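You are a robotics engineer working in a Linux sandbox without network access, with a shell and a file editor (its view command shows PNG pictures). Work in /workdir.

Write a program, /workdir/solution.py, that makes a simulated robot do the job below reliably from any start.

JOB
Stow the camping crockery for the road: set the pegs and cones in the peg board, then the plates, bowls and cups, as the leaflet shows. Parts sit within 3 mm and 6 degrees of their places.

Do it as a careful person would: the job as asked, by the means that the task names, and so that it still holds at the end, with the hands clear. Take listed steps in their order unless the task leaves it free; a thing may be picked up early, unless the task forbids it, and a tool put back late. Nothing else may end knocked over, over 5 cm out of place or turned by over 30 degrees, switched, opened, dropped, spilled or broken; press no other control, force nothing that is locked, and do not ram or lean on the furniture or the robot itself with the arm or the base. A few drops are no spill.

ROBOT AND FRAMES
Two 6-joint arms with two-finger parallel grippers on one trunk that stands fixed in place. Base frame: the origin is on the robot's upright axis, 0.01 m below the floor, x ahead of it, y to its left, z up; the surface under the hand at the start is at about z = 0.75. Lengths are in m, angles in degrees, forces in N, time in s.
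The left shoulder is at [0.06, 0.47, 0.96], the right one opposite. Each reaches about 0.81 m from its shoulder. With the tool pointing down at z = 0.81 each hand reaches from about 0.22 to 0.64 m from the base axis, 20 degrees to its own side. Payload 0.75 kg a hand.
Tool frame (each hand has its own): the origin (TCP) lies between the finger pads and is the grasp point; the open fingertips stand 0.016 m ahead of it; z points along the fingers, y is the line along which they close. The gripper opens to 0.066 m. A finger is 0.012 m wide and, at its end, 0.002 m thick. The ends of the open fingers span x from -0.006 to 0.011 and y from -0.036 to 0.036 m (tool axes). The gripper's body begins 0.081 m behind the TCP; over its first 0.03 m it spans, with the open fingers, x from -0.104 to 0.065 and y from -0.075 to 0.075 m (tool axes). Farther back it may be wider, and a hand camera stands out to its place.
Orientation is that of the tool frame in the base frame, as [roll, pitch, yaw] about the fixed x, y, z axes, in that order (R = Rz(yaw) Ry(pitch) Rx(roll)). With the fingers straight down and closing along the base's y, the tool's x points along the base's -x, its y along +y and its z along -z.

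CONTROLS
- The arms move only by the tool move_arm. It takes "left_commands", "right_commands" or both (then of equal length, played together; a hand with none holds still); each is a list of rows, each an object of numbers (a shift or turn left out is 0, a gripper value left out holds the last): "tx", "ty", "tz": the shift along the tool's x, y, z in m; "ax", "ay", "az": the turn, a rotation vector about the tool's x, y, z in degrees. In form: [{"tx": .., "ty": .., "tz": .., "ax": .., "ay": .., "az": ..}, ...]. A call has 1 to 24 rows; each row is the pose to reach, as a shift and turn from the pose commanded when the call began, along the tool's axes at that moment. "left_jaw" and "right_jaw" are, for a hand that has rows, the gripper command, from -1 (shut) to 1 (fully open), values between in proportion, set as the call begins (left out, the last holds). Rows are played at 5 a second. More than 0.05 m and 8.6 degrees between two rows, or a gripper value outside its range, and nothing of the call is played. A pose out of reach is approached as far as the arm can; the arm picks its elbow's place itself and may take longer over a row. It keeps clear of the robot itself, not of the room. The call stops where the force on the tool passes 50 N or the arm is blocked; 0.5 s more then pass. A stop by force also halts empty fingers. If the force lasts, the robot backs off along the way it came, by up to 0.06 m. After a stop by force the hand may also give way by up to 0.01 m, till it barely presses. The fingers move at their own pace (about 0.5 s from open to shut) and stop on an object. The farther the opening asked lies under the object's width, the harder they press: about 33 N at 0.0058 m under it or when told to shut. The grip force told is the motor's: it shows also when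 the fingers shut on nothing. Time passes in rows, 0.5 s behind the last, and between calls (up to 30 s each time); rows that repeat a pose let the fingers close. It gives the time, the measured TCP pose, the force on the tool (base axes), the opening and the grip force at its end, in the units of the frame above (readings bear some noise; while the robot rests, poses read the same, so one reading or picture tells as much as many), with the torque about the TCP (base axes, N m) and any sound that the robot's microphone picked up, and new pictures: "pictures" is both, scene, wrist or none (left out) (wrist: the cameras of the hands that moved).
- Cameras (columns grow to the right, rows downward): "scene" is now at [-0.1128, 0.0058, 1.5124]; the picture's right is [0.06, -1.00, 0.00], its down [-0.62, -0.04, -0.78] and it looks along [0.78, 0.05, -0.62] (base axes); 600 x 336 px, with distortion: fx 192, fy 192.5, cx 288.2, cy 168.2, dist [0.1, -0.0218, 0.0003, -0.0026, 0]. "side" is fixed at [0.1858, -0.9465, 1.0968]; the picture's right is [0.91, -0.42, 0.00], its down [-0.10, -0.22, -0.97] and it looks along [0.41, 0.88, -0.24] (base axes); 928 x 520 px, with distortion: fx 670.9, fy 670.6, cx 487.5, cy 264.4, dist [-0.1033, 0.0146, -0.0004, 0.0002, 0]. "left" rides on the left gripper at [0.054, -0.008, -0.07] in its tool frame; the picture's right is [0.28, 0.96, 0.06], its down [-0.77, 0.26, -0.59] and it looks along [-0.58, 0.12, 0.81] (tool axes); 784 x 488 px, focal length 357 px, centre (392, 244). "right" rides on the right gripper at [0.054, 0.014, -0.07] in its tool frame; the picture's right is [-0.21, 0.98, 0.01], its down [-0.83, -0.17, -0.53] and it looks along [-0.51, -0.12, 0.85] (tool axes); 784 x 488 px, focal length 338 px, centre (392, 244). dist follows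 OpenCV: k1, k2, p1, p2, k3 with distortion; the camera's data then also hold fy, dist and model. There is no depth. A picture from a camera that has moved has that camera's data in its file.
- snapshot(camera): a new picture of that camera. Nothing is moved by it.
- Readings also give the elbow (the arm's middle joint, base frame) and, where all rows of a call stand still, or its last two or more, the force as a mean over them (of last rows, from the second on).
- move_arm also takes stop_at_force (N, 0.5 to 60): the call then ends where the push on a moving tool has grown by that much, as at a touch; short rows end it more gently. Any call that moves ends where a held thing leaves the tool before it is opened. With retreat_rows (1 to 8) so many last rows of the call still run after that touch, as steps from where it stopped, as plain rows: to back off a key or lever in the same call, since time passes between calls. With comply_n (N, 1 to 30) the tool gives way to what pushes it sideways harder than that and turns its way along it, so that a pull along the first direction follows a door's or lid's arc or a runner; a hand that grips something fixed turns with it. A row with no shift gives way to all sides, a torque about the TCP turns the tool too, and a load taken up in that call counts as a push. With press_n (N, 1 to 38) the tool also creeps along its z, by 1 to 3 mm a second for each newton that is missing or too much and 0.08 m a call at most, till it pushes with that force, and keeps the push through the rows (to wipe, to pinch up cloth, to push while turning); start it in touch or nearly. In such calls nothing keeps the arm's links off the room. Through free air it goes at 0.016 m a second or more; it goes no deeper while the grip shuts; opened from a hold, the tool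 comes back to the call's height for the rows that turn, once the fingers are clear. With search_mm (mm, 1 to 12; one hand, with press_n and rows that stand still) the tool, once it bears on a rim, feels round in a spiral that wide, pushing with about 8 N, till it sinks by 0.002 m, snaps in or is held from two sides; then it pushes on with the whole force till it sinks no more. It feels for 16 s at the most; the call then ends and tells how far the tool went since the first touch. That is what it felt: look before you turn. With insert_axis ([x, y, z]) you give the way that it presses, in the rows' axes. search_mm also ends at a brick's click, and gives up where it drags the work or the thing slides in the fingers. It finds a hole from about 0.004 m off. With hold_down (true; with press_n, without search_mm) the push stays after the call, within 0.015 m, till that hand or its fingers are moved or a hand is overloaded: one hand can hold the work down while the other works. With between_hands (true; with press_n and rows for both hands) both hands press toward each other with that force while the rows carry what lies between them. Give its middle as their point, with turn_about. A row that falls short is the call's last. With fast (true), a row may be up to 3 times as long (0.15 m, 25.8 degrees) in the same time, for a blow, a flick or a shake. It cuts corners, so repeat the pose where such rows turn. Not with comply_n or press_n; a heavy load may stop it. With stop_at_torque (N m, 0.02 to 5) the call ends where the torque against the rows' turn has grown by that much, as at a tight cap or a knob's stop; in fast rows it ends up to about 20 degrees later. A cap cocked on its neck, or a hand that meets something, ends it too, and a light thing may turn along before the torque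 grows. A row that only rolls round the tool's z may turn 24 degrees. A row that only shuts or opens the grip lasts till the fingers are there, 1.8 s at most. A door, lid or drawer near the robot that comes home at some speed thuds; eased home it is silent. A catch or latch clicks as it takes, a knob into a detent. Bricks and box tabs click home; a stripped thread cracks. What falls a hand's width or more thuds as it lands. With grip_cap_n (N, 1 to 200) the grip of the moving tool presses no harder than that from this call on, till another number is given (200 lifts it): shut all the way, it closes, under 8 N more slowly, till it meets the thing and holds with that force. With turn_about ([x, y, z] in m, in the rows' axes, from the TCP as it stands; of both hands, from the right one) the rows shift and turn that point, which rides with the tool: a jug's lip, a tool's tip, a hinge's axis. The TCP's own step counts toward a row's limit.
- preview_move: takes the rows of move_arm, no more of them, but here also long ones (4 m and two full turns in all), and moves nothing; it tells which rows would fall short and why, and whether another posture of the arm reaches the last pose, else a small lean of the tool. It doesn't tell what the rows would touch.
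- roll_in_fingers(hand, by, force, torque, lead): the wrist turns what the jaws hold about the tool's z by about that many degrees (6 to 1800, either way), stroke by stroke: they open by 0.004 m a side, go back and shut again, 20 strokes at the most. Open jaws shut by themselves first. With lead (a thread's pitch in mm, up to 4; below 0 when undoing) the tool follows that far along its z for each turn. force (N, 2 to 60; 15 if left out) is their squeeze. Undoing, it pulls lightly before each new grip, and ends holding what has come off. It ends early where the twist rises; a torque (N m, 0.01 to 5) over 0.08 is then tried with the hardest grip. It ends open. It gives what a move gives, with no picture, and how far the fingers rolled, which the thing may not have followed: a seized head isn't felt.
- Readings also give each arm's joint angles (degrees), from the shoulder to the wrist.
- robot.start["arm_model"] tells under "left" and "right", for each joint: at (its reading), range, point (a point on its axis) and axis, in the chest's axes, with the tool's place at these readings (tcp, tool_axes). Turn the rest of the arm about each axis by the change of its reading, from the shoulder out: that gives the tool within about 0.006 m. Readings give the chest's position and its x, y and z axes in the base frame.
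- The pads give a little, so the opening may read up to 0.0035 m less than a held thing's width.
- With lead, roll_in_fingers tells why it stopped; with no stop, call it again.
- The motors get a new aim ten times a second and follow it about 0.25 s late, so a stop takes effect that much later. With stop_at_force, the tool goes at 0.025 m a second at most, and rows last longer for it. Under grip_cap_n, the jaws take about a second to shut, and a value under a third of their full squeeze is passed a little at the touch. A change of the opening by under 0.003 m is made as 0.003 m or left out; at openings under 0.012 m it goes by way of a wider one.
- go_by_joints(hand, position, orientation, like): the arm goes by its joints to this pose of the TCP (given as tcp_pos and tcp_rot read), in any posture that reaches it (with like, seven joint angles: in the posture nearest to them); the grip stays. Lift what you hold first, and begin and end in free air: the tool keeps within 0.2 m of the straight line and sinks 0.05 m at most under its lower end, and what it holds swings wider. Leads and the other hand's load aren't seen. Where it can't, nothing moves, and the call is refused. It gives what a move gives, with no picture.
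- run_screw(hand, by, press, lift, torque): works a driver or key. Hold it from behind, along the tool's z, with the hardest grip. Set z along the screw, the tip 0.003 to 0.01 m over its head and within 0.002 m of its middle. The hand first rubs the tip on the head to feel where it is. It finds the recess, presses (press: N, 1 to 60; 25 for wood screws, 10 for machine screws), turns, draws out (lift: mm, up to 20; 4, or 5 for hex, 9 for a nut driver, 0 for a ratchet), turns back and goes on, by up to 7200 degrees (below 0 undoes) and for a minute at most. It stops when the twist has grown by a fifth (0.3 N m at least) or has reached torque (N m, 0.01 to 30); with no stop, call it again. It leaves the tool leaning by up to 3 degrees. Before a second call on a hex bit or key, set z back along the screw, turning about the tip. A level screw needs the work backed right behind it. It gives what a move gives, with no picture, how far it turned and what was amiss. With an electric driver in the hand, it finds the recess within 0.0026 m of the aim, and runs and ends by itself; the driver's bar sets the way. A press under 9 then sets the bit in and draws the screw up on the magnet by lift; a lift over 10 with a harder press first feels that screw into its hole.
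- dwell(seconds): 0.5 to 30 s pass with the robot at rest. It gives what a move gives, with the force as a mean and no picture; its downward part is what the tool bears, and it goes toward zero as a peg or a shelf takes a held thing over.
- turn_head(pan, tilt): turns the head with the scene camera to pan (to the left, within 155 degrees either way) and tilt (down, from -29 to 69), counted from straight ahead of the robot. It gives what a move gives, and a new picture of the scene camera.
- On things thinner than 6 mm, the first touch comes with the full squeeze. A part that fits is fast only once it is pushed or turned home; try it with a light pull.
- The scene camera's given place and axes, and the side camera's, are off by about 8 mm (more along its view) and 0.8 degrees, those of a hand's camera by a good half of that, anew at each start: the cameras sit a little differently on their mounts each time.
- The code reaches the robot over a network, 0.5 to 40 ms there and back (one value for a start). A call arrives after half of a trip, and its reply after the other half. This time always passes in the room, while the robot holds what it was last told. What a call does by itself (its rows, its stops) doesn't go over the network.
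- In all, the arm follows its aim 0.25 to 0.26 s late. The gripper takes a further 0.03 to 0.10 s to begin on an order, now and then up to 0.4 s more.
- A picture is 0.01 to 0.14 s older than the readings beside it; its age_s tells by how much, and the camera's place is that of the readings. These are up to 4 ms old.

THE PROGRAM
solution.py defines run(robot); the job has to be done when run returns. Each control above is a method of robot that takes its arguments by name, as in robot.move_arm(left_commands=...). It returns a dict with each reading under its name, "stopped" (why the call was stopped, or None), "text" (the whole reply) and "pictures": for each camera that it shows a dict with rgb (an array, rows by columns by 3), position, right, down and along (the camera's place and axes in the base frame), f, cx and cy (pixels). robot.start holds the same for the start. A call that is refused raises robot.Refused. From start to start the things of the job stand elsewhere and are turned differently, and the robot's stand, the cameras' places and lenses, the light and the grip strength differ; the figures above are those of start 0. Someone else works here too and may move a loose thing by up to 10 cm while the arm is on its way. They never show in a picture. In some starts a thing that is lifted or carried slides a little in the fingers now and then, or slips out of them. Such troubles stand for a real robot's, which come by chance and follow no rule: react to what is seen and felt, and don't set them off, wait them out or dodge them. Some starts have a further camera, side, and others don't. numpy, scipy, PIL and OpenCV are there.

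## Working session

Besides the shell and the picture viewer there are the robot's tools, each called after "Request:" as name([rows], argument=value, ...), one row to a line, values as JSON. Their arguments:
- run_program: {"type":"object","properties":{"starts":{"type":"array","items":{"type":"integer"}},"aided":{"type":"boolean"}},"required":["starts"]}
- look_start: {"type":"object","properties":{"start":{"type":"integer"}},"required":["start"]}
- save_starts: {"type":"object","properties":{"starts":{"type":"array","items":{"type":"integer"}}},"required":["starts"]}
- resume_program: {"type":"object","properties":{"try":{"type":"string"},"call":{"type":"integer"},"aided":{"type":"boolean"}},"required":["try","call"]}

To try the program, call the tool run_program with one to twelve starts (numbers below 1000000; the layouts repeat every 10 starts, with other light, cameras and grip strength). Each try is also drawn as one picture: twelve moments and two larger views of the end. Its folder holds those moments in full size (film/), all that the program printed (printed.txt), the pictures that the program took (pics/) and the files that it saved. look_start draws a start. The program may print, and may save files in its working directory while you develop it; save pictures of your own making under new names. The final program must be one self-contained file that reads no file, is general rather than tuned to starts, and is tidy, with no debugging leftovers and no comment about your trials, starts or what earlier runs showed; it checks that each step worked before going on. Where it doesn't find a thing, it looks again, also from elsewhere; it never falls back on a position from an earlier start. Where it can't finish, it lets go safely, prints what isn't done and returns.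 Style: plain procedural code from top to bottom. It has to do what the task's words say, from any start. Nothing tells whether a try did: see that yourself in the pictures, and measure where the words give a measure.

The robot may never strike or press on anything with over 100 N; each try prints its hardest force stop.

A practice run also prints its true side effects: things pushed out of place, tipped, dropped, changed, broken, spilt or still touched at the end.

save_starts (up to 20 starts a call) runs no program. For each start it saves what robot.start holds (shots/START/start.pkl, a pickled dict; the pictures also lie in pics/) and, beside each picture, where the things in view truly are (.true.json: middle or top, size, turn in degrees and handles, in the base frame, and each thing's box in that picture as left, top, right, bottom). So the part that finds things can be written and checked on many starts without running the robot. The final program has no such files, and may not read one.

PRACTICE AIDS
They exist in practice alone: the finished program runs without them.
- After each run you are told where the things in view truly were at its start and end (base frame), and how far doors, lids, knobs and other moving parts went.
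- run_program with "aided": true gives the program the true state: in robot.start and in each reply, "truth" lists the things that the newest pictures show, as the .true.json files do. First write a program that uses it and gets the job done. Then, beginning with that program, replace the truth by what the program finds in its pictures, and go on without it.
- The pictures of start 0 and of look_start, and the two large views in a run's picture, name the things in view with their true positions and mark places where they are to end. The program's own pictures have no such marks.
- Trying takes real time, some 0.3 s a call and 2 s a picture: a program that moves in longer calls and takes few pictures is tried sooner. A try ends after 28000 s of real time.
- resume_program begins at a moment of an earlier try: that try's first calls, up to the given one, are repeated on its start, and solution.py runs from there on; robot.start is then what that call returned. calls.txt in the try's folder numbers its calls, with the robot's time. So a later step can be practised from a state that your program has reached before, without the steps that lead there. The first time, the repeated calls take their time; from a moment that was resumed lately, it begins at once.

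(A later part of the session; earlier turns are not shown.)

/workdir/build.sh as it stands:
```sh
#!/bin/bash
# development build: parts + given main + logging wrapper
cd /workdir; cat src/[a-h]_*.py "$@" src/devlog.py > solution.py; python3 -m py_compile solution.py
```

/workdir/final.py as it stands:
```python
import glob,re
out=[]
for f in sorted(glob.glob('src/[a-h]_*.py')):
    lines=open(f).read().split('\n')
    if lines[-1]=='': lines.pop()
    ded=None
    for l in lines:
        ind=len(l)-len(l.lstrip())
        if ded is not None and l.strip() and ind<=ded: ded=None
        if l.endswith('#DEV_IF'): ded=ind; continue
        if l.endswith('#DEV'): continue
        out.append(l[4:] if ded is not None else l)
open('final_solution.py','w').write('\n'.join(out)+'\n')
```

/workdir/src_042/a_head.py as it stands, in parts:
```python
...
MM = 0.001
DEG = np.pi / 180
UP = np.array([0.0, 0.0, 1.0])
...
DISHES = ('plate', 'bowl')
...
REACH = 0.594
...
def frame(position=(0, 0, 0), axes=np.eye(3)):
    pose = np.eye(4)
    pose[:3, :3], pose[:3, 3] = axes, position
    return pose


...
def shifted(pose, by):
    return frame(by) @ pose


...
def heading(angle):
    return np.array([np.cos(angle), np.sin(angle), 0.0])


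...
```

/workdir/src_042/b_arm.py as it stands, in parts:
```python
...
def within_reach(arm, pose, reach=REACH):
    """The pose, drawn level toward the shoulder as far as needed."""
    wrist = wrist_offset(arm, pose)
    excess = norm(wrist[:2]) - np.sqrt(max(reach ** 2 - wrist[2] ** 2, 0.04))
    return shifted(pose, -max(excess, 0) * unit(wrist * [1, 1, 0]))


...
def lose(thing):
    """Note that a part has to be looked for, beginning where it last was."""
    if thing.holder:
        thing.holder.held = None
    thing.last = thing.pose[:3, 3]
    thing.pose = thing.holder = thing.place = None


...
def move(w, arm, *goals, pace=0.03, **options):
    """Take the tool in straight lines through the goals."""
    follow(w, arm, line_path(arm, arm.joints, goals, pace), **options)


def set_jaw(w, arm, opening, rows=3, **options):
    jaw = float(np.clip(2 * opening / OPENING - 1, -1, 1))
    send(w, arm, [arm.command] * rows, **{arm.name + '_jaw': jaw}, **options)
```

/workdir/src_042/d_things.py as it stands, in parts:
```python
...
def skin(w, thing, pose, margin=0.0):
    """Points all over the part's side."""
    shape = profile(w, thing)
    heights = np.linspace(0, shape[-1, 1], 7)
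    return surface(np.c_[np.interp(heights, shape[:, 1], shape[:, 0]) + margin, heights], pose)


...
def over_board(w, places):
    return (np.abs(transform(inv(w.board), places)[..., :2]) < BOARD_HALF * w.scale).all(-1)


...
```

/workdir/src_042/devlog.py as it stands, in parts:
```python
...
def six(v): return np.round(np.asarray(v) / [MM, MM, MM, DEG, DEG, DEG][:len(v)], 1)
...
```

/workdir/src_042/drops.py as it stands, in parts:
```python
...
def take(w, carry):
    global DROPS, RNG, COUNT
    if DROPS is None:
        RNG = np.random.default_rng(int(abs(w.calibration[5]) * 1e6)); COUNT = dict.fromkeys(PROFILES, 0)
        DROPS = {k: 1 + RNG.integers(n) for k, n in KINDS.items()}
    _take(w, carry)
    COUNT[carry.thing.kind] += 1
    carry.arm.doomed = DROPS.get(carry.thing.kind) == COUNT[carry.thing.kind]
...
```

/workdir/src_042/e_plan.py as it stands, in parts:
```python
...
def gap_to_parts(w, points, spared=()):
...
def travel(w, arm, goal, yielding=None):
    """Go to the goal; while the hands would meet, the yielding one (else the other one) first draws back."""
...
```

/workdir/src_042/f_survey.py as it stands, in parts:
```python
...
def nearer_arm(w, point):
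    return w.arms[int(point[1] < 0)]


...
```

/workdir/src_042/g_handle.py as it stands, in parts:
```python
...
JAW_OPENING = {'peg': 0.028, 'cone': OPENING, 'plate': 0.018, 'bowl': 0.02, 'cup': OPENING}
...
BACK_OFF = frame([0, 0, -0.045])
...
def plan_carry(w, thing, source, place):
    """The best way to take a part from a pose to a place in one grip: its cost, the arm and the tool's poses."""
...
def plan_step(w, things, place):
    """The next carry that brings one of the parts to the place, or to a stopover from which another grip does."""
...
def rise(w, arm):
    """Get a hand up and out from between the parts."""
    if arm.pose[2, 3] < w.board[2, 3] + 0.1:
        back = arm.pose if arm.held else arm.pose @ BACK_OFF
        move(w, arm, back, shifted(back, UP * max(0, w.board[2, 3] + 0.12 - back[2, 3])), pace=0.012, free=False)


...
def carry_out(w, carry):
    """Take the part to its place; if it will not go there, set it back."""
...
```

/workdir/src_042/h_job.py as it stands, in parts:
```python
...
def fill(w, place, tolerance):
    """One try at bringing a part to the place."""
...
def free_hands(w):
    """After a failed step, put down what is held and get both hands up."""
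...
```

View /workdir/runs/042_start17/film.png

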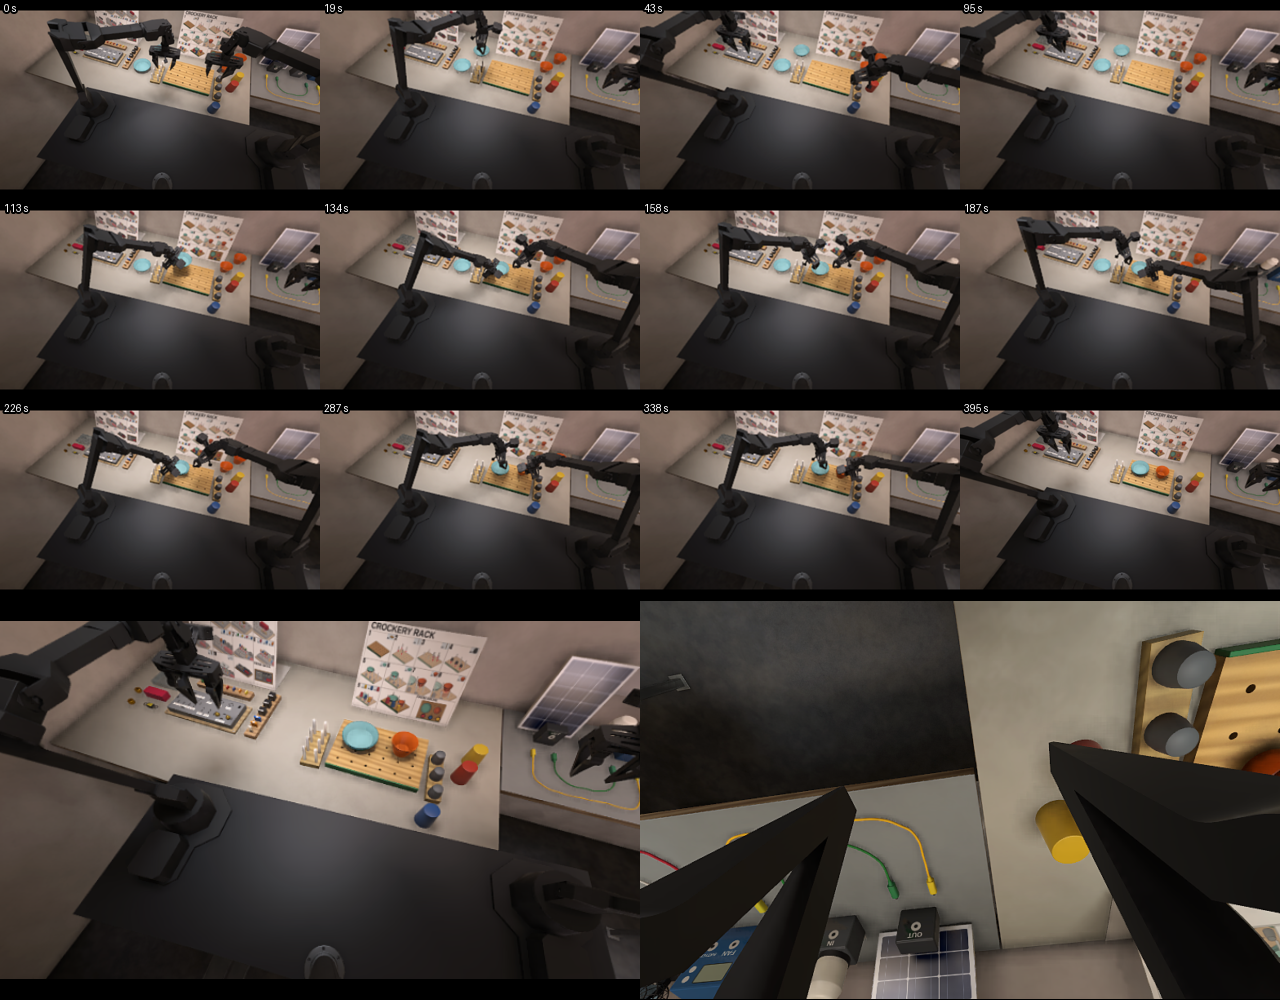

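```bash
cd /workdir && for s in 11 12 17; do echo == $s; grep -i -E 'FAR|Stowing|Setting|Stopped|Everything|Not st' runs/042_start$s/out.txt | head -20; done; cat an41.py | head -60
```

```text
== 11
FAR plate 0.77 [792.5 232.1 745. ] 12
FAR bowl 0.77 [ 824.5 -376.2  745.2] 12
Everything is stowed.
== 12
FAR plate 0.77 [800.1 257.7 739.8] 12
FAR bowl 0.77 [ 822.4 -362.9  739.7] 12
Everything is stowed.
== 17
FAR plate 0.77 [788.1 219.4 738.2] 12
FAR bowl 0.77 [ 820.6 -349.4  738. ] 12
Everything is stowed.
from offline import *
import contextlib,io,re,copy
rng=np.random.default_rng(int(sys.argv[1])); R=[]
def dense(arm,path): return [S.true_pose(arm,j) for a,b in zip(path,path[1:]) for j in (a,(a+b)/2)]
def sim(w,t,place,true):
    try: c=S.plan_step(w,[t],place)
    except S.Trouble: return None
    arm=c.arm
    def at(p): arm.joints=S.joints_for(arm,S.within_reach(arm,p),arm.joints); arm.pose=S.true_pose(arm,arm.joints)
    def go(goal):
        p=[arm.joints]+S.route(w,arm,S.joints_for(arm,goal,S.posture(arm,goal)[0])); pts=S.swept_points(arm,dense(arm,p),arm.gap,S.load_points(w,arm)); arm.joints=p[-1]; arm.pose=S.true_pose(arm,p[-1])
        return S.gap_to_leaflet(true,pts),S.gap_to_parts(w,pts,[t]),np.abs(np.diff(p,axis=0)).max()
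    arm.joints=S.posture(arm,c.put)[0]; at(S.shifted(c.put,[-.1,0,.15])); arm.gap=S.JAW_OPENING[t.kind]
    a=go(c.take@S.BACK_OFF); g=S.gap_to_leaflet(true,S.swept_points(arm,[c.take],arm.gap))
    arm.held=t; t.holder=arm; arm.grip=S.inv(c.held)@t.pose; arm.gap=.003 if t.kind!='cup' else .055
    at(S.shifted(c.take,.025*S.UP))
    b=go(S.within_reach(arm,S.tool_over(arm,c.put,c.place.pose,S.MM*S.DESCENTS[t.kind][0]),S.REACH-S.MM))
    return c.cost,min(a[0],g)*1000,b[0]*1000,min(a[1],b[1])*1000,np.degrees(max(a[2],b[2])),c.place is not place,np.degrees(S.joints_for(arm,c.take,S.posture(arm,c.take)[0])[1]),np.degrees(np.arccos(-c.take[2,2]))
for run in sys.argv[2:]:
    run='runs/'+run; T=open(run+'/out.txt').read()
    with contextlib.redirect_stdout(io.StringIO()):
        n=min(int(f.split('_')[-1][:-4]) for f in glob.glob(run+'/state_*.pkl')); w0,L=state(run,n); w0.leaflet=None
        V=S.anchored(w0,list(shots(w0,L,0,n))); P=[p for v in V for p in S.panels_in_view(v)]; one=[]
        for p in P: S.locate_leaflet(w0,[p]); one.append(S.transform(w0.leaflet,w0.leaflet_box*[0,1,0]))
        S.read_leaflet(w0,V); ends=S.transform(w0.leaflet,w0.leaflet_box*[0,1,0])
    print(run[5:],'foot',S.six(ends[0,:2]),S.six(ends[1,:2]),'single view off by up to',S.six(S.norm(one-ends,axis=2).max(0)))
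    for colour in ('teal','orange'):
        w1,L=state(run,int(re.search(r'CHECKPOINT (\d+) '+colour,T)[1])); t=min((t for t in w1.things if t.colour==colour),key=lambda t:t.pose[0,3]); t.place=S.empty_places(w1)[0]; t.pose=t.place.pose; w1.leaflet,w1.leaflet_box=w0.leaflet,w0.leaflet_box; w1.table_spots=[S.Record(kind=t.kind,pose=t.pose) for t in w0.things if t.pose is not None]
        for a in w1.arms: a.sightings=[]
        for k in range(25):
            w=copy.deepcopy(w1); t=min((t for t in w.things if t.colour==colour),key=lambda t:-t.pose[0,3]); p0=t.pose
            for _ in range(99 if k else 0):
                t.pose=S.shifted(p0,S.heading(rng.uniform(0,6.28))*rng.uniform(.05,.1)); sk=S.skin(w,t,t.pose)
                if S.gap_to_parts(w,sk,[t])>-.004 and (S.level_under(w,sk)<w.board[2,3]-.01).all(): break
            w2=copy.deepcopy(w); w2.leaflet=None; t2=w2.things[[x is t for x in w.things].index(True)]; xy=S.six(t.pose[:2,3])
            r=sim(w,t,S.empty_places(w)[0],w0); o=None; d=min(S.norm((t2.pose[:3,3]-a.shoulder)[:2]) for a in w.arms); R.append((r,o))
            if r is None or r[5] or r[4]>30 or r[3]<min(r[2],10)-1: print('   ',colour,k,xy,'%.3f'%d,r and np.round(r,1))
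print(len(R),'touch old',sum(o is not None and min(o[1:3])<0 for r,o in R),'new',sum(r is not None and min(r[1:3])<0 for r,o in R),'no grip old',sum(o is None for r,o in R),'new',sum(r is None for r,o in R))
```

```bash
cd /workdir && cat > src/x_far.py <<'E'


# ---- development: put the near dishes far back, toward the leaflet, then stow the dishes alone
_stow = stow
def stow(w):
    w.places = [p for p in w.places if p.kind in DISHES]
    for kind in DISHES:
        thing = min((t for t in w.things if t.kind == kind), key=lambda t: t.pose[0, 3])
        other = max((t for t in w.things if t.kind == kind), key=lambda t: t.pose[0, 3])
        place = [p for p in w.places if p.kind == kind][0]
        carry = plan_step(w, [other], place); carry_out(w, carry); other.place = place
        arm = nearer_arm(w, thing.pose[:3, 3]); best = Record(arm=None)
        for far, a in product((0.795, 0.785, 0.77), range(26, -1, -1)):
            pose = frame(np.r_[(arm.shoulder + far * heading(-arm.side * a * DEG))[:2], thing.pose[2, 3]])
            if gap_to_parts(w, skin(w, thing, pose), [thing]) > 0.015 and not over_board(w, skin(w, thing, pose, 0.01)).any():
                best = plan_carry(w, thing, pose, Record(pose=thing.pose))
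                if best.arm: break
        print('FAR', kind, far, a, six(pose[:3, 3]), best.cost)
        if best.arm:
            arm = best.arm
            take(w, Record(arm=arm, thing=thing, take=best.put, held=best.put))
            move(w, arm, shifted(arm.pose, 0.025 * UP), pace=0.005, free=False)
            travel(w, arm, within_reach(arm, shifted(best.take, 0.03 * UP), REACH - MM))
            move(w, arm, shifted(best.take, 0.003 * UP), pace=0.008, free=False)
            arm.held = thing.holder = None
            set_jaw(w, arm, JAW_OPENING[kind]); move(w, arm, arm.pose @ BACK_OFF, pace=0.012); lose(thing); rise(w, arm)
            place = [p for p in w.places if p.kind == kind][1]
            for _ in range(4):
                try:
                    if thing.place is None: fill(w, place, 0.0025)
                except Trouble as trouble:
                    print('FAR trouble', trouble); free_hands(w)
    _stow(w)
E
./build.sh src/x_far.py && echo built
```

```text
built
```

Request:
run_program(starts=[11,12,17,19])

```text
start 11: the program ran to its end; ended at 391 s after 236 calls; force stops 0; side effects: none; picture: runs/043_start11/film.png
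truly, at the start (base frame, m): 
truly, at the end (base frame, m): peg board middle [0.503, -0.055, 0.757], turned -97.0 degrees; crockery peg middle [0.425, 0.23, 0.794], turned -97.0 degrees; crockery peg middle [0.419, 0.183, 0.794], turned -97.0 degrees; crockery peg middle [0.472, 0.224, 0.794], turned -97.0 degrees; crockery peg middle [0.466, 0.177, 0.794], turned -97.0 degrees; crockery peg middle [0.519, 0.218, 0.794], turned -97.0 degrees; crockery peg middle [0.513, 0.171, 0.794], turned -97.0 degrees; crockery peg middle [0.566, 0.212, 0.794], turned -97.0 degrees; crockery peg middle [0.56, 0.165, 0.794], turned -97.0 degrees; cup cone middle [0.366, -0.276, 0.778], turned -95.0 degrees; camping cup middle [0.581, -0.426, 0.783], turned -92.0 degrees; cup cone middle [0.444, -0.283, 0.778], turned -95.0 degrees; camping cup middle [0.473, -0.407, 0.783], turned -90.0 degrees; cup cone middle [0.523, -0.289, 0.778], turned -95.0 degrees; camping cup middle [0.366, -0.415, 0.783], turned -88.0 degrees; camping plate middle [0.545, 0.027, 0.786], turned -117.0 degrees
Everything is stowed.
real time 293 cpu 38

start 12: the program ran to its end; ended at 465 s after 289 calls; force stops 0; side effects: none; picture: runs/043_start12/film.png
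truly, at the start (base frame, m): 
truly, at the end (base frame, m): 
Everything is stowed.
real time 349 cpu 41

start 17: the program ran to its end; ended at 474 s after 292 calls; force stops 0; side effects: none; picture: runs/043_start17/film.png
truly, at the start (base frame, m): 
truly, at the end (base frame, m): 
Everything is stowed.
real time 349 cpu 44

start 19: the program ran to its end; ended at 390 s after 227 calls; force stops 0; side effects: none; picture: runs/043_start19/film.png
truly, at the start (base frame, m): 
truly, at the end (base frame, m): 
Everything is stowed.
real time 289 cpu 38
```

```bash
cd /workdir && for s in 11 12 17 19; do echo == $s; grep -i -E 'FAR|Stowing|Setting|Stopped|Everything|Not st' runs/043_start$s/out.txt | head -20; done; ls runs/043_start11/film; cat > overlay.py <<'E'
import sys, glob, cv2, numpy as np
out=sys.argv[1]; ims=[]
for run in sys.argv[2:]:
    fs=sorted(glob.glob(run+'/film/*'))
    sizes=[cv2.imread(f).shape for f in fs]; fs=[f for f,s in zip(fs,sizes) if s==sizes[0]][:12]
    a,b=cv2.imread(fs[0]),cv2.imread(fs[-1])
    ga,gb=(cv2.cvtColor(x,cv2.COLOR_BGR2GRAY) for x in (a,b))
    im=np.dstack([gb,gb,ga]); h,w=ga.shape
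    im=cv2.resize(im[:int(.62*h),int(.28*w):int(.86*w)],(620,372),interpolation=cv2.INTER_CUBIC)
    cv2.putText(im,run[5:],(5,18),0,.6,(0,255,255),2); ims.append(im)
while len(ims)%2: ims.append(ims[0]*0)
cv2.imwrite(out,np.vstack([np.hstack(ims[i:i+2]) for i in range(0,len(ims),2)]))
E
python3 overlay.py v/ov043.png runs/043_start{11,12,17,19}
```

```text
== 11
FAR plate 0.795 17 [820.5 237.6 745.5] 2.6460876126094006
FAR bowl 0.795 6 [ 850.8 -386.9  745.3] 6.536244909029081
Everything is stowed.
== 12
FAR plate 0.795 16 [824.1 250.8 739.8] 4.0535658815702575
FAR bowl 0.795 8 [ 847.2 -359.5  739.9] 7.684115313332654
Everything is stowed.
== 17
FAR plate 0.795 18 [816.2 224.4 738.3] 5.7371788002792155
FAR bowl 0.785 8 [ 837.5 -360.6  738.1] 5.688109779720873
STOP 238 stopped in row 14 (right hand): the held thing left the tool; the commanded pose is now the measured one [] [0.] [ 670.8 -359.7  853.4] 389.7
FAR trouble it slipped out of the fingers
Everything is stowed.
== 19
FAR plate 0.795 21 [802.2 185.  742.9] 7.208478486320157
FAR bowl 0.785 5 [ 842.  -401.7  742.7] 7.322997484718044
Everything is stowed.
00_0s.png
01_18s.png
02_41s.png
03_91s.png
04_108s.png
05_130s.png
06_158s.png
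07_187s.png
08_226s.png
09_283s.png
10_335s.png
11_391s.png
```

View /workdir/v/ov043.png

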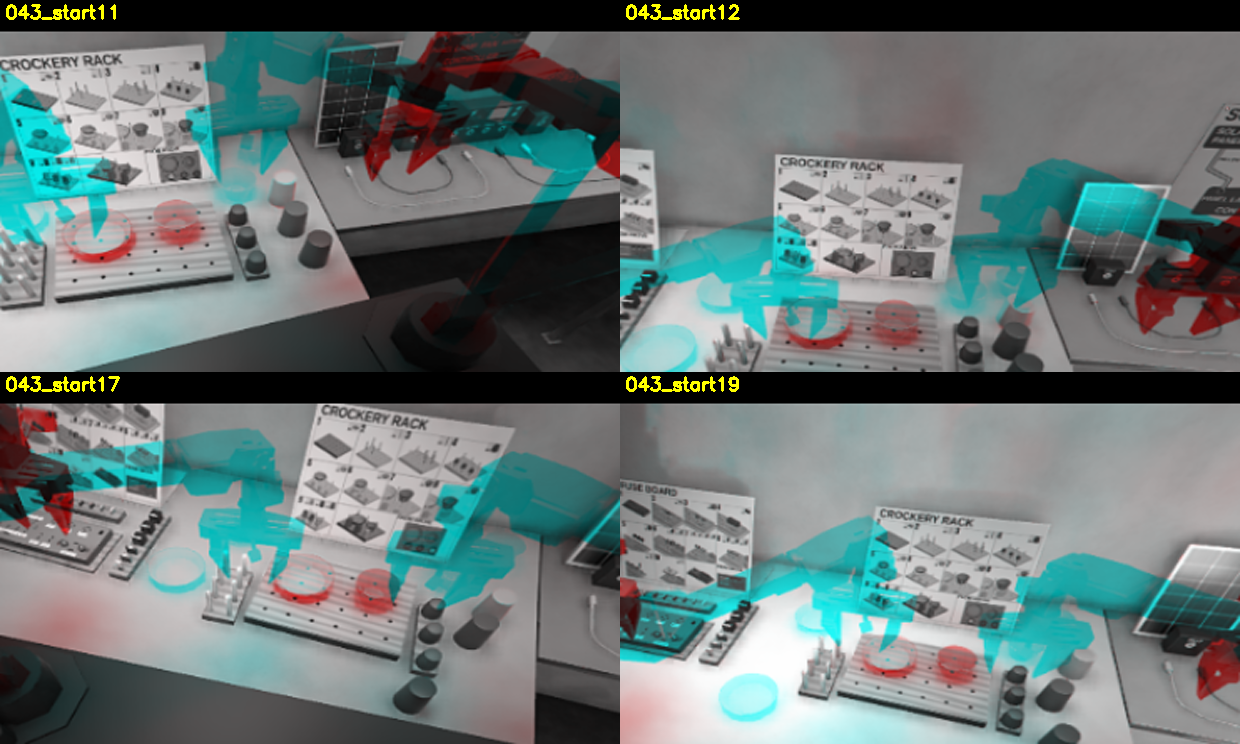

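```bash
cd /workdir && grep -n -A22 'FAR bowl' runs/043_start17/out.txt | cut -c1-220; sed -n 228,242p runs/043_start17/calls.txt | cut -c1-200; for s in 11 12 19; do grep -A14 'FAR bowl' runs/043_start$s/out.txt | grep -i -E 'take|held' | cut -c1-200 | head -4; done
```

```text
207:FAR bowl 0.785 8 [ 837.5 -360.6  738.1] 5.688109779720873
208-  before grip 204 [-0.1 -0.1 -0.  -0.   0.1  0. ] 0.99 0.73
209-   settle [-2.5  0.7 -1.5]
210-   settle [-1.2  0.5 -0.6]
211-  shut 207 [3.] 22.1 [-0.   0.5 -0.5  0.1  0.1 -0. ]
212-  cand orange [ 835.1 -363.9  738. ] [-0.  0.  1.] 0.575 0.75 0.98
213-  closer 222 [ 835.1 -363.9  738. ] [-0.  0.  1.] 1 0.575
214-  cand orange [ 835.3 -363.9  737.7] [-0.  0.  1.] 0.624 0.76 0.99
215-  cand orange [ 835.3 -363.9  737.7] [-0.  0.  1.] 0.624 0.76 0.99
216-  cand orange [ 835.3 -363.9  737.6] [-0.  0.  1.] 0.634 0.75 1.00
217-  cand orange [ 835.3 -363.9  737.6] [-0.  0.  1.] 0.634 0.75 1.00
218-  cand orange [ 835.5 -363.7  737.7] [-0. -0.  1.] 0.590 0.74 0.98
219-  cand orange [ 835.6 -363.7  737.7] [-0. -0.  1.] 0.590 0.74 0.98
220-  cand orange [ 834.8 -364.1  738. ] [-0. -0.  1.] 0.598 0.73 1.00
221-  cand orange [ 834.9 -364.   738. ] [-0. -0.  1.] 0.598 0.73 1.00
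222-  gives 228 [ 835.3 -363.9  737.7] [-0.  0.  1.] 1 0.624
223-  again 228 orange [-15.4  -5.3 -18.9] [-0.  0.  1.]
224-  adopt orange [ 835.3 -363.9  737.7] [-0.  0.  1.] 1 0.624
225-CARRY 228 orange (4, 2) right direct cost 4.8 from [ 835.3 -363.9  737.7] tilt 53 cpu 0.1
226-  before grip 232 [-0.1 -0.4  0.3  0.1 -0.   0. ] 0.99 0.70
227-   settle [-0.4  1.8 -1.3]
228-   settle [-1.1  1.5 -2.2]
229-   settle [-0.2  0.8 -0.2]
228 369.3 s snapshot
229 370.9 s move_arm
230 376.3 s move_arm
231 377.9 s move_arm
232 377.9 s snapshot
233 379.7 s move_arm
234 380.9 s move_arm
235 381.9 s move_arm
236 384.1 s move_arm
237 385.9 s move_arm
238 389.7 s move_arm
239 391.9 s move_arm
240 393.4 s move_arm
241 398.8 s move_arm
242 401.0 s move_arm
```

```bash
cd /workdir && sed -n 229,275p runs/043_start17/out.txt | grep -v cand | cut -c1-200; for s in 11 12 19; do echo == $s;  grep -A60 'FAR bowl' runs/043_start$s/out.txt | grep -E 'CARRY|shut|in fing|seen' | cut -c1-200 | head -6; done; cat src/devlog.py | head -70
```

```text
   settle [-0.2  0.8 -0.2]
  shut 236 [2.6] 22.0 [ 0.8 -0.3  2.  -0.3 -0.4  0. ]
STOP 238 stopped in row 14 (right hand): the held thing left the tool; the commanded pose is now the measured one [] [0.] [ 670.8 -359.7  853.4] 389.7
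FAR trouble it slipped out of the fingers
  closer 247 [ 685.7 -358.6  737.8] [0. 0. 1.] 1 0.598
  gives 253 [ 685.7 -358.6  737.3] [-0.  0.  1.] 1 0.664
  again 253 orange [-52.7  -7.5 -19.4] [-0.  0.  1.]
  adopt orange [ 685.7 -358.6  737.3] [-0.  0.  1.] 1 0.664
CARRY 253 orange (4, 2) right direct cost 0.3 from [ 685.7 -358.6  737.3] tilt 20 cpu 0.1
  before grip 257 [-0.6  0.4  1.1 -0.1  0.3 -0. ] 1.00 0.62
   settle [-1.3  0.1  0.4]
  shut 259 [2.6] 22.1 [ 1.1  0.8  1.4  0.4 -0.3 -0.2]
  held 264 [ 1.  -0.3 -0.4  1.3 -0.2 -0.5] 0.84 0.71 5+0[-0.2  0.3 -0.1] 4+0[-0.1 -0.5 -0.7] [2.6]
  at [-1.3 -0.9 89.5] lean 1.3 [5.4]
   settle [-1.2 -0.4 54.9]
   settle [ 0.3 -0.8 -0.2]
   down [18.3] [-0.1 -0.2] [18.8] [1.5 1.8 3.8]
   down [8.1] [1.  0.3] [8.8] [1.1 1.4 3.3]
   down [5.4] [ 0.5 -0.1] [5.3] [2.5 3.  3.2]
  held 270 [-0.1  0.2  0.6 -0.6  0.3  0.1] 0.99 0.78 5+0[-0.   0.1 -0.2] 0+0 [2.6]
  at [0.9 0.7 5.2] lean 0.5 [4.8]
   settle [ 0.8  0.6 -2.9]
   settle [ 0.3 -1.1 -1.7]
   settle [ 0.6 -1.   1. ]
   settle [ 0.9 -1.1  1.1]
   down [4.8] [-1.2  0.6] [5.8] [0.9 1.6 3.7]
  held 277 [-0.2 -0.5  0.1  0.3 -0.1  0. ] 0.99 0.77 4+0[-0.3  0.4 -0.2] 2+0[-0.1 -0.4 -1. ] [2.6]
  at [-1.2 -0.4  5.2] lean 0.3 [4.6]
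   settle [-1.1 -0.3 -2.9]
   settle [ 0.9 -0.1  1.5]
   settle [-1.5 -1.2 -1.4]
   settle [-0.8 -0.2 -0.8]
   down [4.6] [ 0.1 -0.1] [6.] [1.4 0.8 2.8]
  held 283 [-0.1 -0.1  0.2 -0.1 -0.   0. ] 0.99 0.78 5+0[-0.3  0.4 -0.3] 2+0[-0.2 -0.4 -1. ] [2.6]
  at [ 0.3 -0.2  5.8] lean 0.4 [4.4]
  put 290 1.00 0.81 5+0[-0.1  0.1 -0.2] 8+0[ 0.  -0.1  0.2]
  REST orange [ 0.3  0.2 -0.1] lean 0.1 board [-0.1 -0.  -0.1]
Everything is stowed.
== 11
  shut 176 [2.7] 29.2 [ 0.3 -0.4  2.1  0.2 -0.   0.2]
CARRY 197 orange (4, 2) right direct cost 4.8 from [ 842.3 -382.5  746.5] tilt 53 cpu 0.1
  shut 203 [2.3] 28.8 [ 0.1  0.4 -2.8 -0.2  0.3 -0.1]
== 12
  shut 231 [2.5] 32.2 [ 0.7  0.5  0.2  0.4 -0.1 -0. ]
CARRY 252 orange (4, 2) right direct cost 5.2 from [ 841.7 -357.6  742.6] tilt 53 cpu 0.1
  shut 258 [2.5] 32.0 [-0.4  0.  -2.8 -0.1  0.3  0.2]
== 19
  shut 175 [2.4] 33.4 [ 0.6  1.1  0.1  0.2 -0.1 -0.2]
CARRY 195 orange (4, 2) right direct cost 5.0 from [ 837.5 -403.5  743.7] tilt 53 cpu 0.1
  shut 202 [2.4] 32.9 [-0.3 -0.3  0.4 -0.  -0.1 -0.1]


# ---- development wrapper (not part of the final program)
import pickle as _pk, time as _tm
_run = run
class _Log:
    def __init__(s, robot):
        s.r = robot; s.Refused = robot.Refused; s.start = robot.start; s.f = open('log.pkl', 'wb'); s.n = globals().get('FIRST', 0)
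        s.save('start', {}, robot.start)
    def save(s, name, k, r):
        d = dict(r); d['pictures'] = {c: {a: (b if a != 'rgb' else int(b[::7, ::7].sum())) for a, b in p.items()} for c, p in r.get('pictures', {}).items()}
        _pk.dump((name, k, d), s.f); s.f.flush()
    def __getattr__(s, name):
        def call(**k):
            try:
                r = getattr(s.r, name)(**k)
            except s.Refused as e:
                _pk.dump((name, k, {'refused': str(e), 'pictures': {}}), s.f); s.n += 1; print('REFUSED', e); raise
            s.n += 1; s.save(name, k, r); return r
        return call
def checkpoint(w, note=''):
    import copy, zlib
    class P(_pk.Pickler):
        def persistent_id(s, o):
            return 1 if o is w.robot or isinstance(o, np.ndarray) and o.size > 5000 else None
    with open('state_%d.pkl' % LOG.n, 'wb') as f: P(f).dump(w)
    print('CHECKPOINT', LOG.n, note)
def restored(robot):
    import base64, io, zlib
    class U(_pk.Unpickler):
        def persistent_load(s, i): return None
    w = U(io.BytesIO(zlib.decompress(base64.b64decode(STATE)))).load(); w.robot = robot
    for t in w.things: t.__dict__.setdefault('set_down', bool(t.place))
    return w
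_make_world = make_world
def make_world(robot): return restored(robot) if 'STATE' in globals() else _make_world(robot)
def mark(w, view, thing, pose, name=''):
    im = cv2.resize(view.rgb.astype(np.uint8)[:, :, ::-1], None, fx=2, fy=2, interpolation=cv2.INTER_CUBIC)
    if pose is not None:
        p, px, n = outline(w, thing, view, pose[None], 60)
        for q, m in zip(px[0], n[0]):
            if norm(m) > .5 and abs(q).max() < 3000: cv2.circle(im, tuple(int(round(c)) for c in q * 2 + .5), 1, (255, 0, 255), -1)
    cv2.imwrite('m%04d_%s%s.jpg' % (LOG.n, view.arm.name[0], name), im[::-1, ::-1])
def six(v): return np.round(np.asarray(v) / [MM, MM, MM, DEG, DEG, DEG][:len(v)], 1)
def run(robot):
    global LOG
    t = _tm.time(); c = _tm.process_time()
    LOG = _Log(robot)
    import contextlib, traceback
    with open('out.txt', 'w', buffering=1) as f, contextlib.redirect_stdout(f):
        np.set_printoptions(suppress=True, precision=2, linewidth=200)
        try: _run(LOG)
        except Exception: print(traceback.format_exc())
    print(''.join(open('out.txt').readlines()[-1:])[-200:], end='')
    print('real time', round(_tm.time() - t), 'cpu', round(_tm.process_time() - c))
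```

```bash
cd /workdir && python3 final.py && python3 unused.py && cp final_solution.py solution.py && cmp solution.py final_042.py && echo same; cat rel.py | head -40
```

```text
unused top ['run']
attrs never read {None}
longest line 155
same
import glob,re,sys,numpy as np,logs
np.set_printoptions(suppress=True,precision=1)
num=lambda l: np.array(re.search(r'\[([^\]]*)\]',l).group(1).split(),float)
for d in sorted(sum((glob.glob('runs/%s*'%a) for a in sys.argv[1:]),[])):
    L=None
    for l in open(d+'/out.txt'):
        if l.startswith('CARRY'): col=l.split()[2]; arm='left' if ' left ' in l else 'right'; extra=''
        if l.startswith('  held'): n=int(l.split()[1]); gap=float(l.split('[')[-1][:-2])
        if l.startswith('  at'): at=num(l); low=float(l.split('[')[-1][:-2]); lean0=l.split('lean ')[1].split()[0]
        if l.startswith('  opened'): extra=l
        if l.startswith('  REST') and col in('teal','orange'):
            L=L or logs.load(d); r=[x[2] for x in L[:n-int(re.search(r'CHECKPOINT (\d+)',open(d+'/out.txt').read()).group(1))*('sight' not in open(d+'/out.txt').read())] if 'left_tcp_pos' in x[2]][-1]
            from scipy.spatial.transform import Rotation as R
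            z=R.from_euler('xyz',r[arm+'_tcp_rot'],degrees=True).as_matrix()[:2,2]; z/=np.linalg.norm(z); M=np.array([[*z,0],[-z[1],z[0],0],[0,0,1]])
            kind='second' if low>-99 else 'stack' if gap>4.2 else 'first'
            print(col[0],kind,d[-2:],'at',M@at,lean0,*(('open',M@num(extra)) if extra else ()),'rest',M@num(l),l.split('lean ')[1].split()[0])
```

Request:
run_program(starts=[72,73,74,75,76,77])

```text
start 72: the program ran to its end; ended at 1019 s after 687 calls; force stops 0; side effects: none; picture: runs/044_start72/film.png
truly, at the start (base frame, m): 
truly, at the end (base frame, m): peg board middle [0.511, -0.046, 0.75], turned -95.0 degrees; crockery peg middle [0.612, 0.089, 0.786], turned -94.0 degrees; crockery peg middle [0.602, -0.025, 0.786], turned -126.0 degrees; crockery peg middle [0.489, -0.015, 0.786], turned -111.0 degrees; crockery peg middle [0.592, -0.138, 0.786], turned -131.0 degrees; crockery peg middle [0.499, 0.099, 0.786], turned -105.0 degrees; crockery peg middle [0.541, -0.076, 0.786], turned -119.0 degrees; crockery peg middle [0.531, -0.19, 0.786], turned -141.0 degrees; crockery peg middle [0.479, -0.129, 0.786], turned -119.0 degrees; cup cone middle [0.427, -0.066, 0.771], turned -82.0 degrees; camping cup middle [0.438, 0.047, 0.795], turned -53.0 degrees; cup cone middle [0.437, 0.047, 0.771], turned -70.0 degrees; camping cup middle [0.429, -0.066, 0.795], turned -40.0 degrees; cup cone middle [0.417, -0.18, 0.771], turned -86.0 degrees; camping cup middle [0.418, -0.18, 0.795], turned -74.0 degrees; camping plate middle [0.552, 0.038, 0.778], turned -170.0 degrees
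Everything is stowed.

start 73: the program ran to its end; ended at 986 s after 654 calls; force stops 0; side effects: none; picture: runs/044_start73/film.png
truly, at the start (base frame, m): peg board middle [0.551, 0.032, 0.759], turned -89.0 degrees; crockery peg middle [0.384, 0.283, 0.792], turned -84.0 degrees; crockery peg middle [0.388, 0.241, 0.792], turned -84.0 degrees; crockery peg middle [0.425, 0.287, 0.792], turned -84.0 degrees; crockery peg middle [0.43, 0.246, 0.792], turned -84.0 degrees; crockery peg middle [0.467, 0.292, 0.792], turned -84.0 degrees; crockery peg middle [0.471, 0.25, 0.792], turned -84.0 degrees; crockery peg middle [0.508, 0.296, 0.792], turned -84.0 degrees; crockery peg middle [0.513, 0.255, 0.792], turned -84.0 degrees; cup cone middle [0.461, -0.215, 0.778], turned -84.0 degrees; camping cup middle [0.636, -0.331, 0.782], turned -85.0 degrees; cup cone middle [0.53, -0.207, 0.778], turned -84.0 degrees; camping cup middle [0.333, -0.197, 0.782], turned -113.0 degrees; cup cone middle [0.6, -0.2, 0.778], turned -84.0 degrees; camping cup middle [0.545, -0.318, 0.782], turned -99.0 degrees; camping plate middle [0.397, 0.41, 0.761], turned -102.0 degrees
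truly, at the end (base frame, m): peg board middle [0.552, 0.033, 0.759], turned -89.0 degrees; crockery peg middle [0.632, 0.059, 0.792], turned -90.0 degrees; crockery peg middle [0.531, -0.044, 0.792], turned -96.0 degrees; crockery peg middle [0.631, 0.162, 0.792], turned -90.0 degrees; crockery peg middle [0.583, -0.094, 0.792], turned -113.0 degrees; crockery peg middle [0.53, 0.058, 0.792], turned -100.0 degrees; crockery peg middle [0.528, 0.16, 0.792], turned -89.0 degrees; crockery peg middle [0.581, 0.007, 0.792], turned -96.0 degrees; crockery peg middle [0.633, -0.043, 0.792], turned -96.0 degrees; cup cone middle [0.478, 0.109, 0.778], turned -62.0 degrees; camping cup middle [0.477, 0.11, 0.8], turned -114.0 degrees; cup cone middle [0.479, 0.007, 0.778], turned -71.0 degrees; camping cup middle [0.48, 0.007, 0.8], turned -109.0 degrees; cup cone middle [0.481, -0.096, 0.778], turned -69.0 degrees; camping cup middle [0.482, -0.095, 0.8], turned -75.0 degrees; camping plate middle [0.58, 0.111, 0.779], turned -13.0 degrees
Everything is stowed.

start 74: the program ran to its end; ended at 1376 s after 1021 calls; force stops 0; side effects: none; picture: runs/044_start74/film.png
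truly, at the start (base frame, m): peg board middle [0.534, -0.023, 0.76], turned -100.0 degrees; crockery peg middle [0.364, 0.248, 0.793], turned -89.0 degrees; crockery peg middle [0.365, 0.206, 0.793], turned -89.0 degrees; crockery peg middle [0.406, 0.249, 0.793], turned -89.0 degrees; crockery peg middle [0.407, 0.207, 0.793], turned -89.0 degrees; crockery peg middle [0.449, 0.25, 0.793], turned -89.0 degrees; crockery peg middle [0.45, 0.207, 0.793], turned -89.0 degrees; crockery peg middle [0.491, 0.25, 0.793], turned -89.0 degrees; crockery peg middle [0.492, 0.208, 0.793], turned -89.0 degrees; cup cone middle [0.433, -0.253, 0.779], turned -89.0 degrees; camping cup middle [0.507, -0.361, 0.783], turned -99.0 degrees; cup cone middle [0.504, -0.252, 0.779], turned -89.0 degrees; camping cup middle [0.35, -0.289, 0.783], turned -124.0 degrees; cup cone middle [0.575, -0.251, 0.779], turned -89.0 degrees; camping cup middle [0.602, -0.342, 0.783], turned -94.0 degrees; camping plate middle [0.376, 0.357, 0.762], turned -98.0 degrees
truly, at the end (base frame, m): peg board middle [0.546, -0.016, 0.76], turned -100.0 degrees; crockery peg middle [0.648, 0.098, 0.793], turned -86.0 degrees; crockery peg middle [0.63, -0.005, 0.793], turned -107.0 degrees; crockery peg middle [0.527, 0.013, 0.793], turned -101.0 degrees; crockery peg middle [0.57, -0.047, 0.793], turned -111.0 degrees; crockery peg middle [0.545, 0.115, 0.793], turned -95.0 degrees; crockery peg middle [0.612, -0.106, 0.793], turned -119.0 degrees; crockery peg middle [0.51, -0.089, 0.793], turned -113.0 degrees; crockery peg middle [0.553, -0.149, 0.793], turned -119.0 degrees; cup cone middle [0.45, -0.132, 0.779], turned -79.0 degrees; camping cup middle [0.485, 0.073, 0.801], turned -60.0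 degrees; cup cone middle [0.485, 0.073, 0.779], turned -70.0 degrees; camping cup middle [0.469, -0.028, 0.801], turned -109.0 degrees; cup cone middle [0.467, -0.03, 0.779], turned -72.0 degrees; camping cup middle [0.451, -0.132, 0.801], turned -65.0 degrees; camping plate middle [0.588, 0.057, 0.78], turned 35.0 degrees
Setting down the white peg: it does not go into its place.
Setting down the white peg: it does not go into its place.
Everything is stowed.

start 75: the program ran to its end; ended at 1037 s after 725 calls; force stops 0; side effects: none; picture: runs/044_start75/film.png
truly, at the start (base frame, m): peg board middle [0.516, 0.015, 0.759], turned -87.0 degrees; crockery peg middle [0.394, 0.275, 0.797], turned -87.0 degrees; crockery peg middle [0.396, 0.228, 0.797], turned -87.0 degrees; crockery peg middle [0.441, 0.277, 0.797], turned -87.0 degrees; crockery peg middle [0.444, 0.23, 0.797], turned -87.0 degrees; crockery peg middle [0.488, 0.28, 0.797], turned -87.0 degrees; crockery peg middle [0.491, 0.233, 0.797], turned -87.0 degrees; crockery peg middle [0.535, 0.283, 0.797], turned -87.0 degrees; crockery peg middle [0.538, 0.235, 0.797], turned -87.0 degrees; cup cone middle [0.388, -0.228, 0.781], turned -86.0 degrees; camping cup middle [0.627, -0.277, 0.785], turned -87.0 degrees; cup cone middle [0.466, -0.223, 0.781], turned -86.0 degrees; camping cup middle [0.532, -0.333, 0.785], turned -79.0 degrees; cup cone middle [0.545, -0.217, 0.781], turned -86.0 degrees; camping cup middle [0.42, -0.356, 0.785], turned -62.0 degrees; camping plate middle [0.401, 0.397, 0.762], turned -91.0 degrees
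truly, at the end (base frame, m): peg board middle [0.516, 0.013, 0.759], turned -87.0 degrees; crockery peg middle [0.604, 0.046, 0.797], turned -95.0 degrees; crockery peg middle [0.598, 0.161, 0.797], turned -81.0 degrees; crockery peg middle [0.489, 0.04, 0.797], turned -103.0 degrees; crockery peg middle [0.61, -0.069, 0.797], turned -121.0 degrees; crockery peg middle [0.549, -0.015, 0.797], turned -84.0 degrees; crockery peg middle [0.556, -0.13, 0.797], turned -127.0 degrees; crockery peg middle [0.482, 0.155, 0.797], turned -100.0 degrees; crockery peg middle [0.495, -0.075, 0.797], turned -109.0 degrees; cup cone middle [0.428, 0.095, 0.781], turned -66.0 degrees; camping cup middle [0.429, 0.094, 0.805], turned -43.0 degrees; cup cone middle [0.44, -0.136, 0.781], turned -76.0 degrees; camping cup middle [0.436, -0.021, 0.805], turned -45.0 degrees; cup cone middle [0.434, -0.02, 0.781], turned -64.0 degrees; camping cup middle [0.442, -0.136, 0.805], turned -38.0 degrees; camping plate middle [0.543, 0.099, 0.782], turned -4.0 degrees
Stowing the teal plate at column 2, row 3: it is not where it was.
Everything is stowed.

start 76: the program ran to its end; ended at 1005 s after 708 calls; force stops 0; side effects: none; picture: runs/044_start76/film.png
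truly, at the start (base frame, m): peg board middle [0.553, -0.026, 0.751], turned -88.0 degrees; crockery peg middle [0.389, 0.254, 0.785], turned -102.0 degrees; crockery peg middle [0.38, 0.212, 0.785], turned -102.0 degrees; crockery peg middle [0.431, 0.245, 0.785], turned -102.0 degrees; crockery peg middle [0.422, 0.203, 0.785], turned -102.0 degrees; crockery peg middle [0.472, 0.235, 0.785], turned -102.0 degrees; crockery peg middle [0.463, 0.194, 0.785], turned -102.0 degrees; crockery peg middle [0.514, 0.226, 0.785], turned -102.0 degrees; crockery peg middle [0.505, 0.184, 0.785], turned -102.0 degrees; cup cone middle [0.402, -0.271, 0.77], turned -81.0 degrees; camping cup middle [0.61, -0.409, 0.774], turned -123.0 degrees; cup cone middle [0.472, -0.261, 0.77], turned -81.0 degrees; camping cup middle [0.35, -0.355, 0.774], turned -86.0 degrees; cup cone middle [0.542, -0.25, 0.77], turned -81.0 degrees; camping cup middle [0.505, -0.377, 0.774], turned -101.0 degrees; camping plate middle [0.542, 0.368, 0.753], turned -102.0 degrees
truly, at the end (base frame, m): peg board middle [0.555, -0.028, 0.751], turned -88.0 degrees; crockery peg middle [0.635, 0.001, 0.785], turned -106.0 degrees; crockery peg middle [0.631, 0.106, 0.785], turned -93.0 degrees; crockery peg middle [0.531, -0.003, 0.785], turned -118.0 degrees; crockery peg middle [0.527, 0.101, 0.785], turned -103.0 degrees; crockery peg middle [0.64, -0.102, 0.785], turned -132.0 degrees; crockery peg middle [0.585, -0.052, 0.785], turned -105.0 degrees; crockery peg middle [0.59, -0.157, 0.785], turned -134.0 degrees; crockery peg middle [0.535, -0.107, 0.785], turned -127.0 degrees; cup cone middle [0.481, -0.057, 0.77], turned -63.0 degrees; camping cup middle [0.477, 0.048, 0.792],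 turned -78.0 degrees; cup cone middle [0.486, -0.161, 0.77], turned -73.0 degrees; camping cup middle [0.482, -0.057, 0.792], turned -63.0 degrees; cup cone middle [0.477, 0.047, 0.77], turned -54.0 degrees; camping cup middle [0.485, -0.161, 0.792], turned -76.0 degrees; camping plate middle [0.582, 0.051, 0.777], turned -159.0 degrees
Stowing the white peg at column 3, row 4: the arm did not get there.
Everything is stowed.

start 77: the program ran to its end; ended at 954 s after 656 calls; force stops 0; side effects: none; picture: runs/044_start77/film.png
truly, at the start (base frame, m): 
truly, at the end (base frame, m): peg board middle [0.515, -0.028, 0.748], turned -95.0 degrees; crockery peg middle [0.604, -0.008, 0.784], turned -97.0 degrees; crockery peg middle [0.595, -0.119, 0.784], turned -114.0 degrees; crockery peg middle [0.614, 0.103, 0.784], turned -93.0 degrees; crockery peg middle [0.503, 0.113, 0.784], turned -95.0 degrees; crockery peg middle [0.493, 0.002, 0.784], turned -107.0 degrees; crockery peg middle [0.534, -0.17, 0.784], turned -128.0 degrees; crockery peg middle [0.544, -0.059, 0.784], turned -100.0 degrees; crockery peg middle [0.483, -0.11, 0.784], turned -113.0 degrees; cup cone middle [0.423, -0.16, 0.769], turned -85.0 degrees; camping cup middle [0.443, 0.064, 0.793], turned -51.0 degrees; cup cone middle [0.442, 0.063, 0.769], turned -68.0 degrees; camping cup middle [0.433, -0.048, 0.793], turned -76.0 degrees; cup cone middle [0.432, -0.049, 0.769], turned -68.0 degrees; camping cup middle [0.423, -0.16, 0.793], turned -61.0 degrees; camping plate middle [0.554, 0.053, 0.776], turned -96.0 degrees
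Everything is stowed.
```

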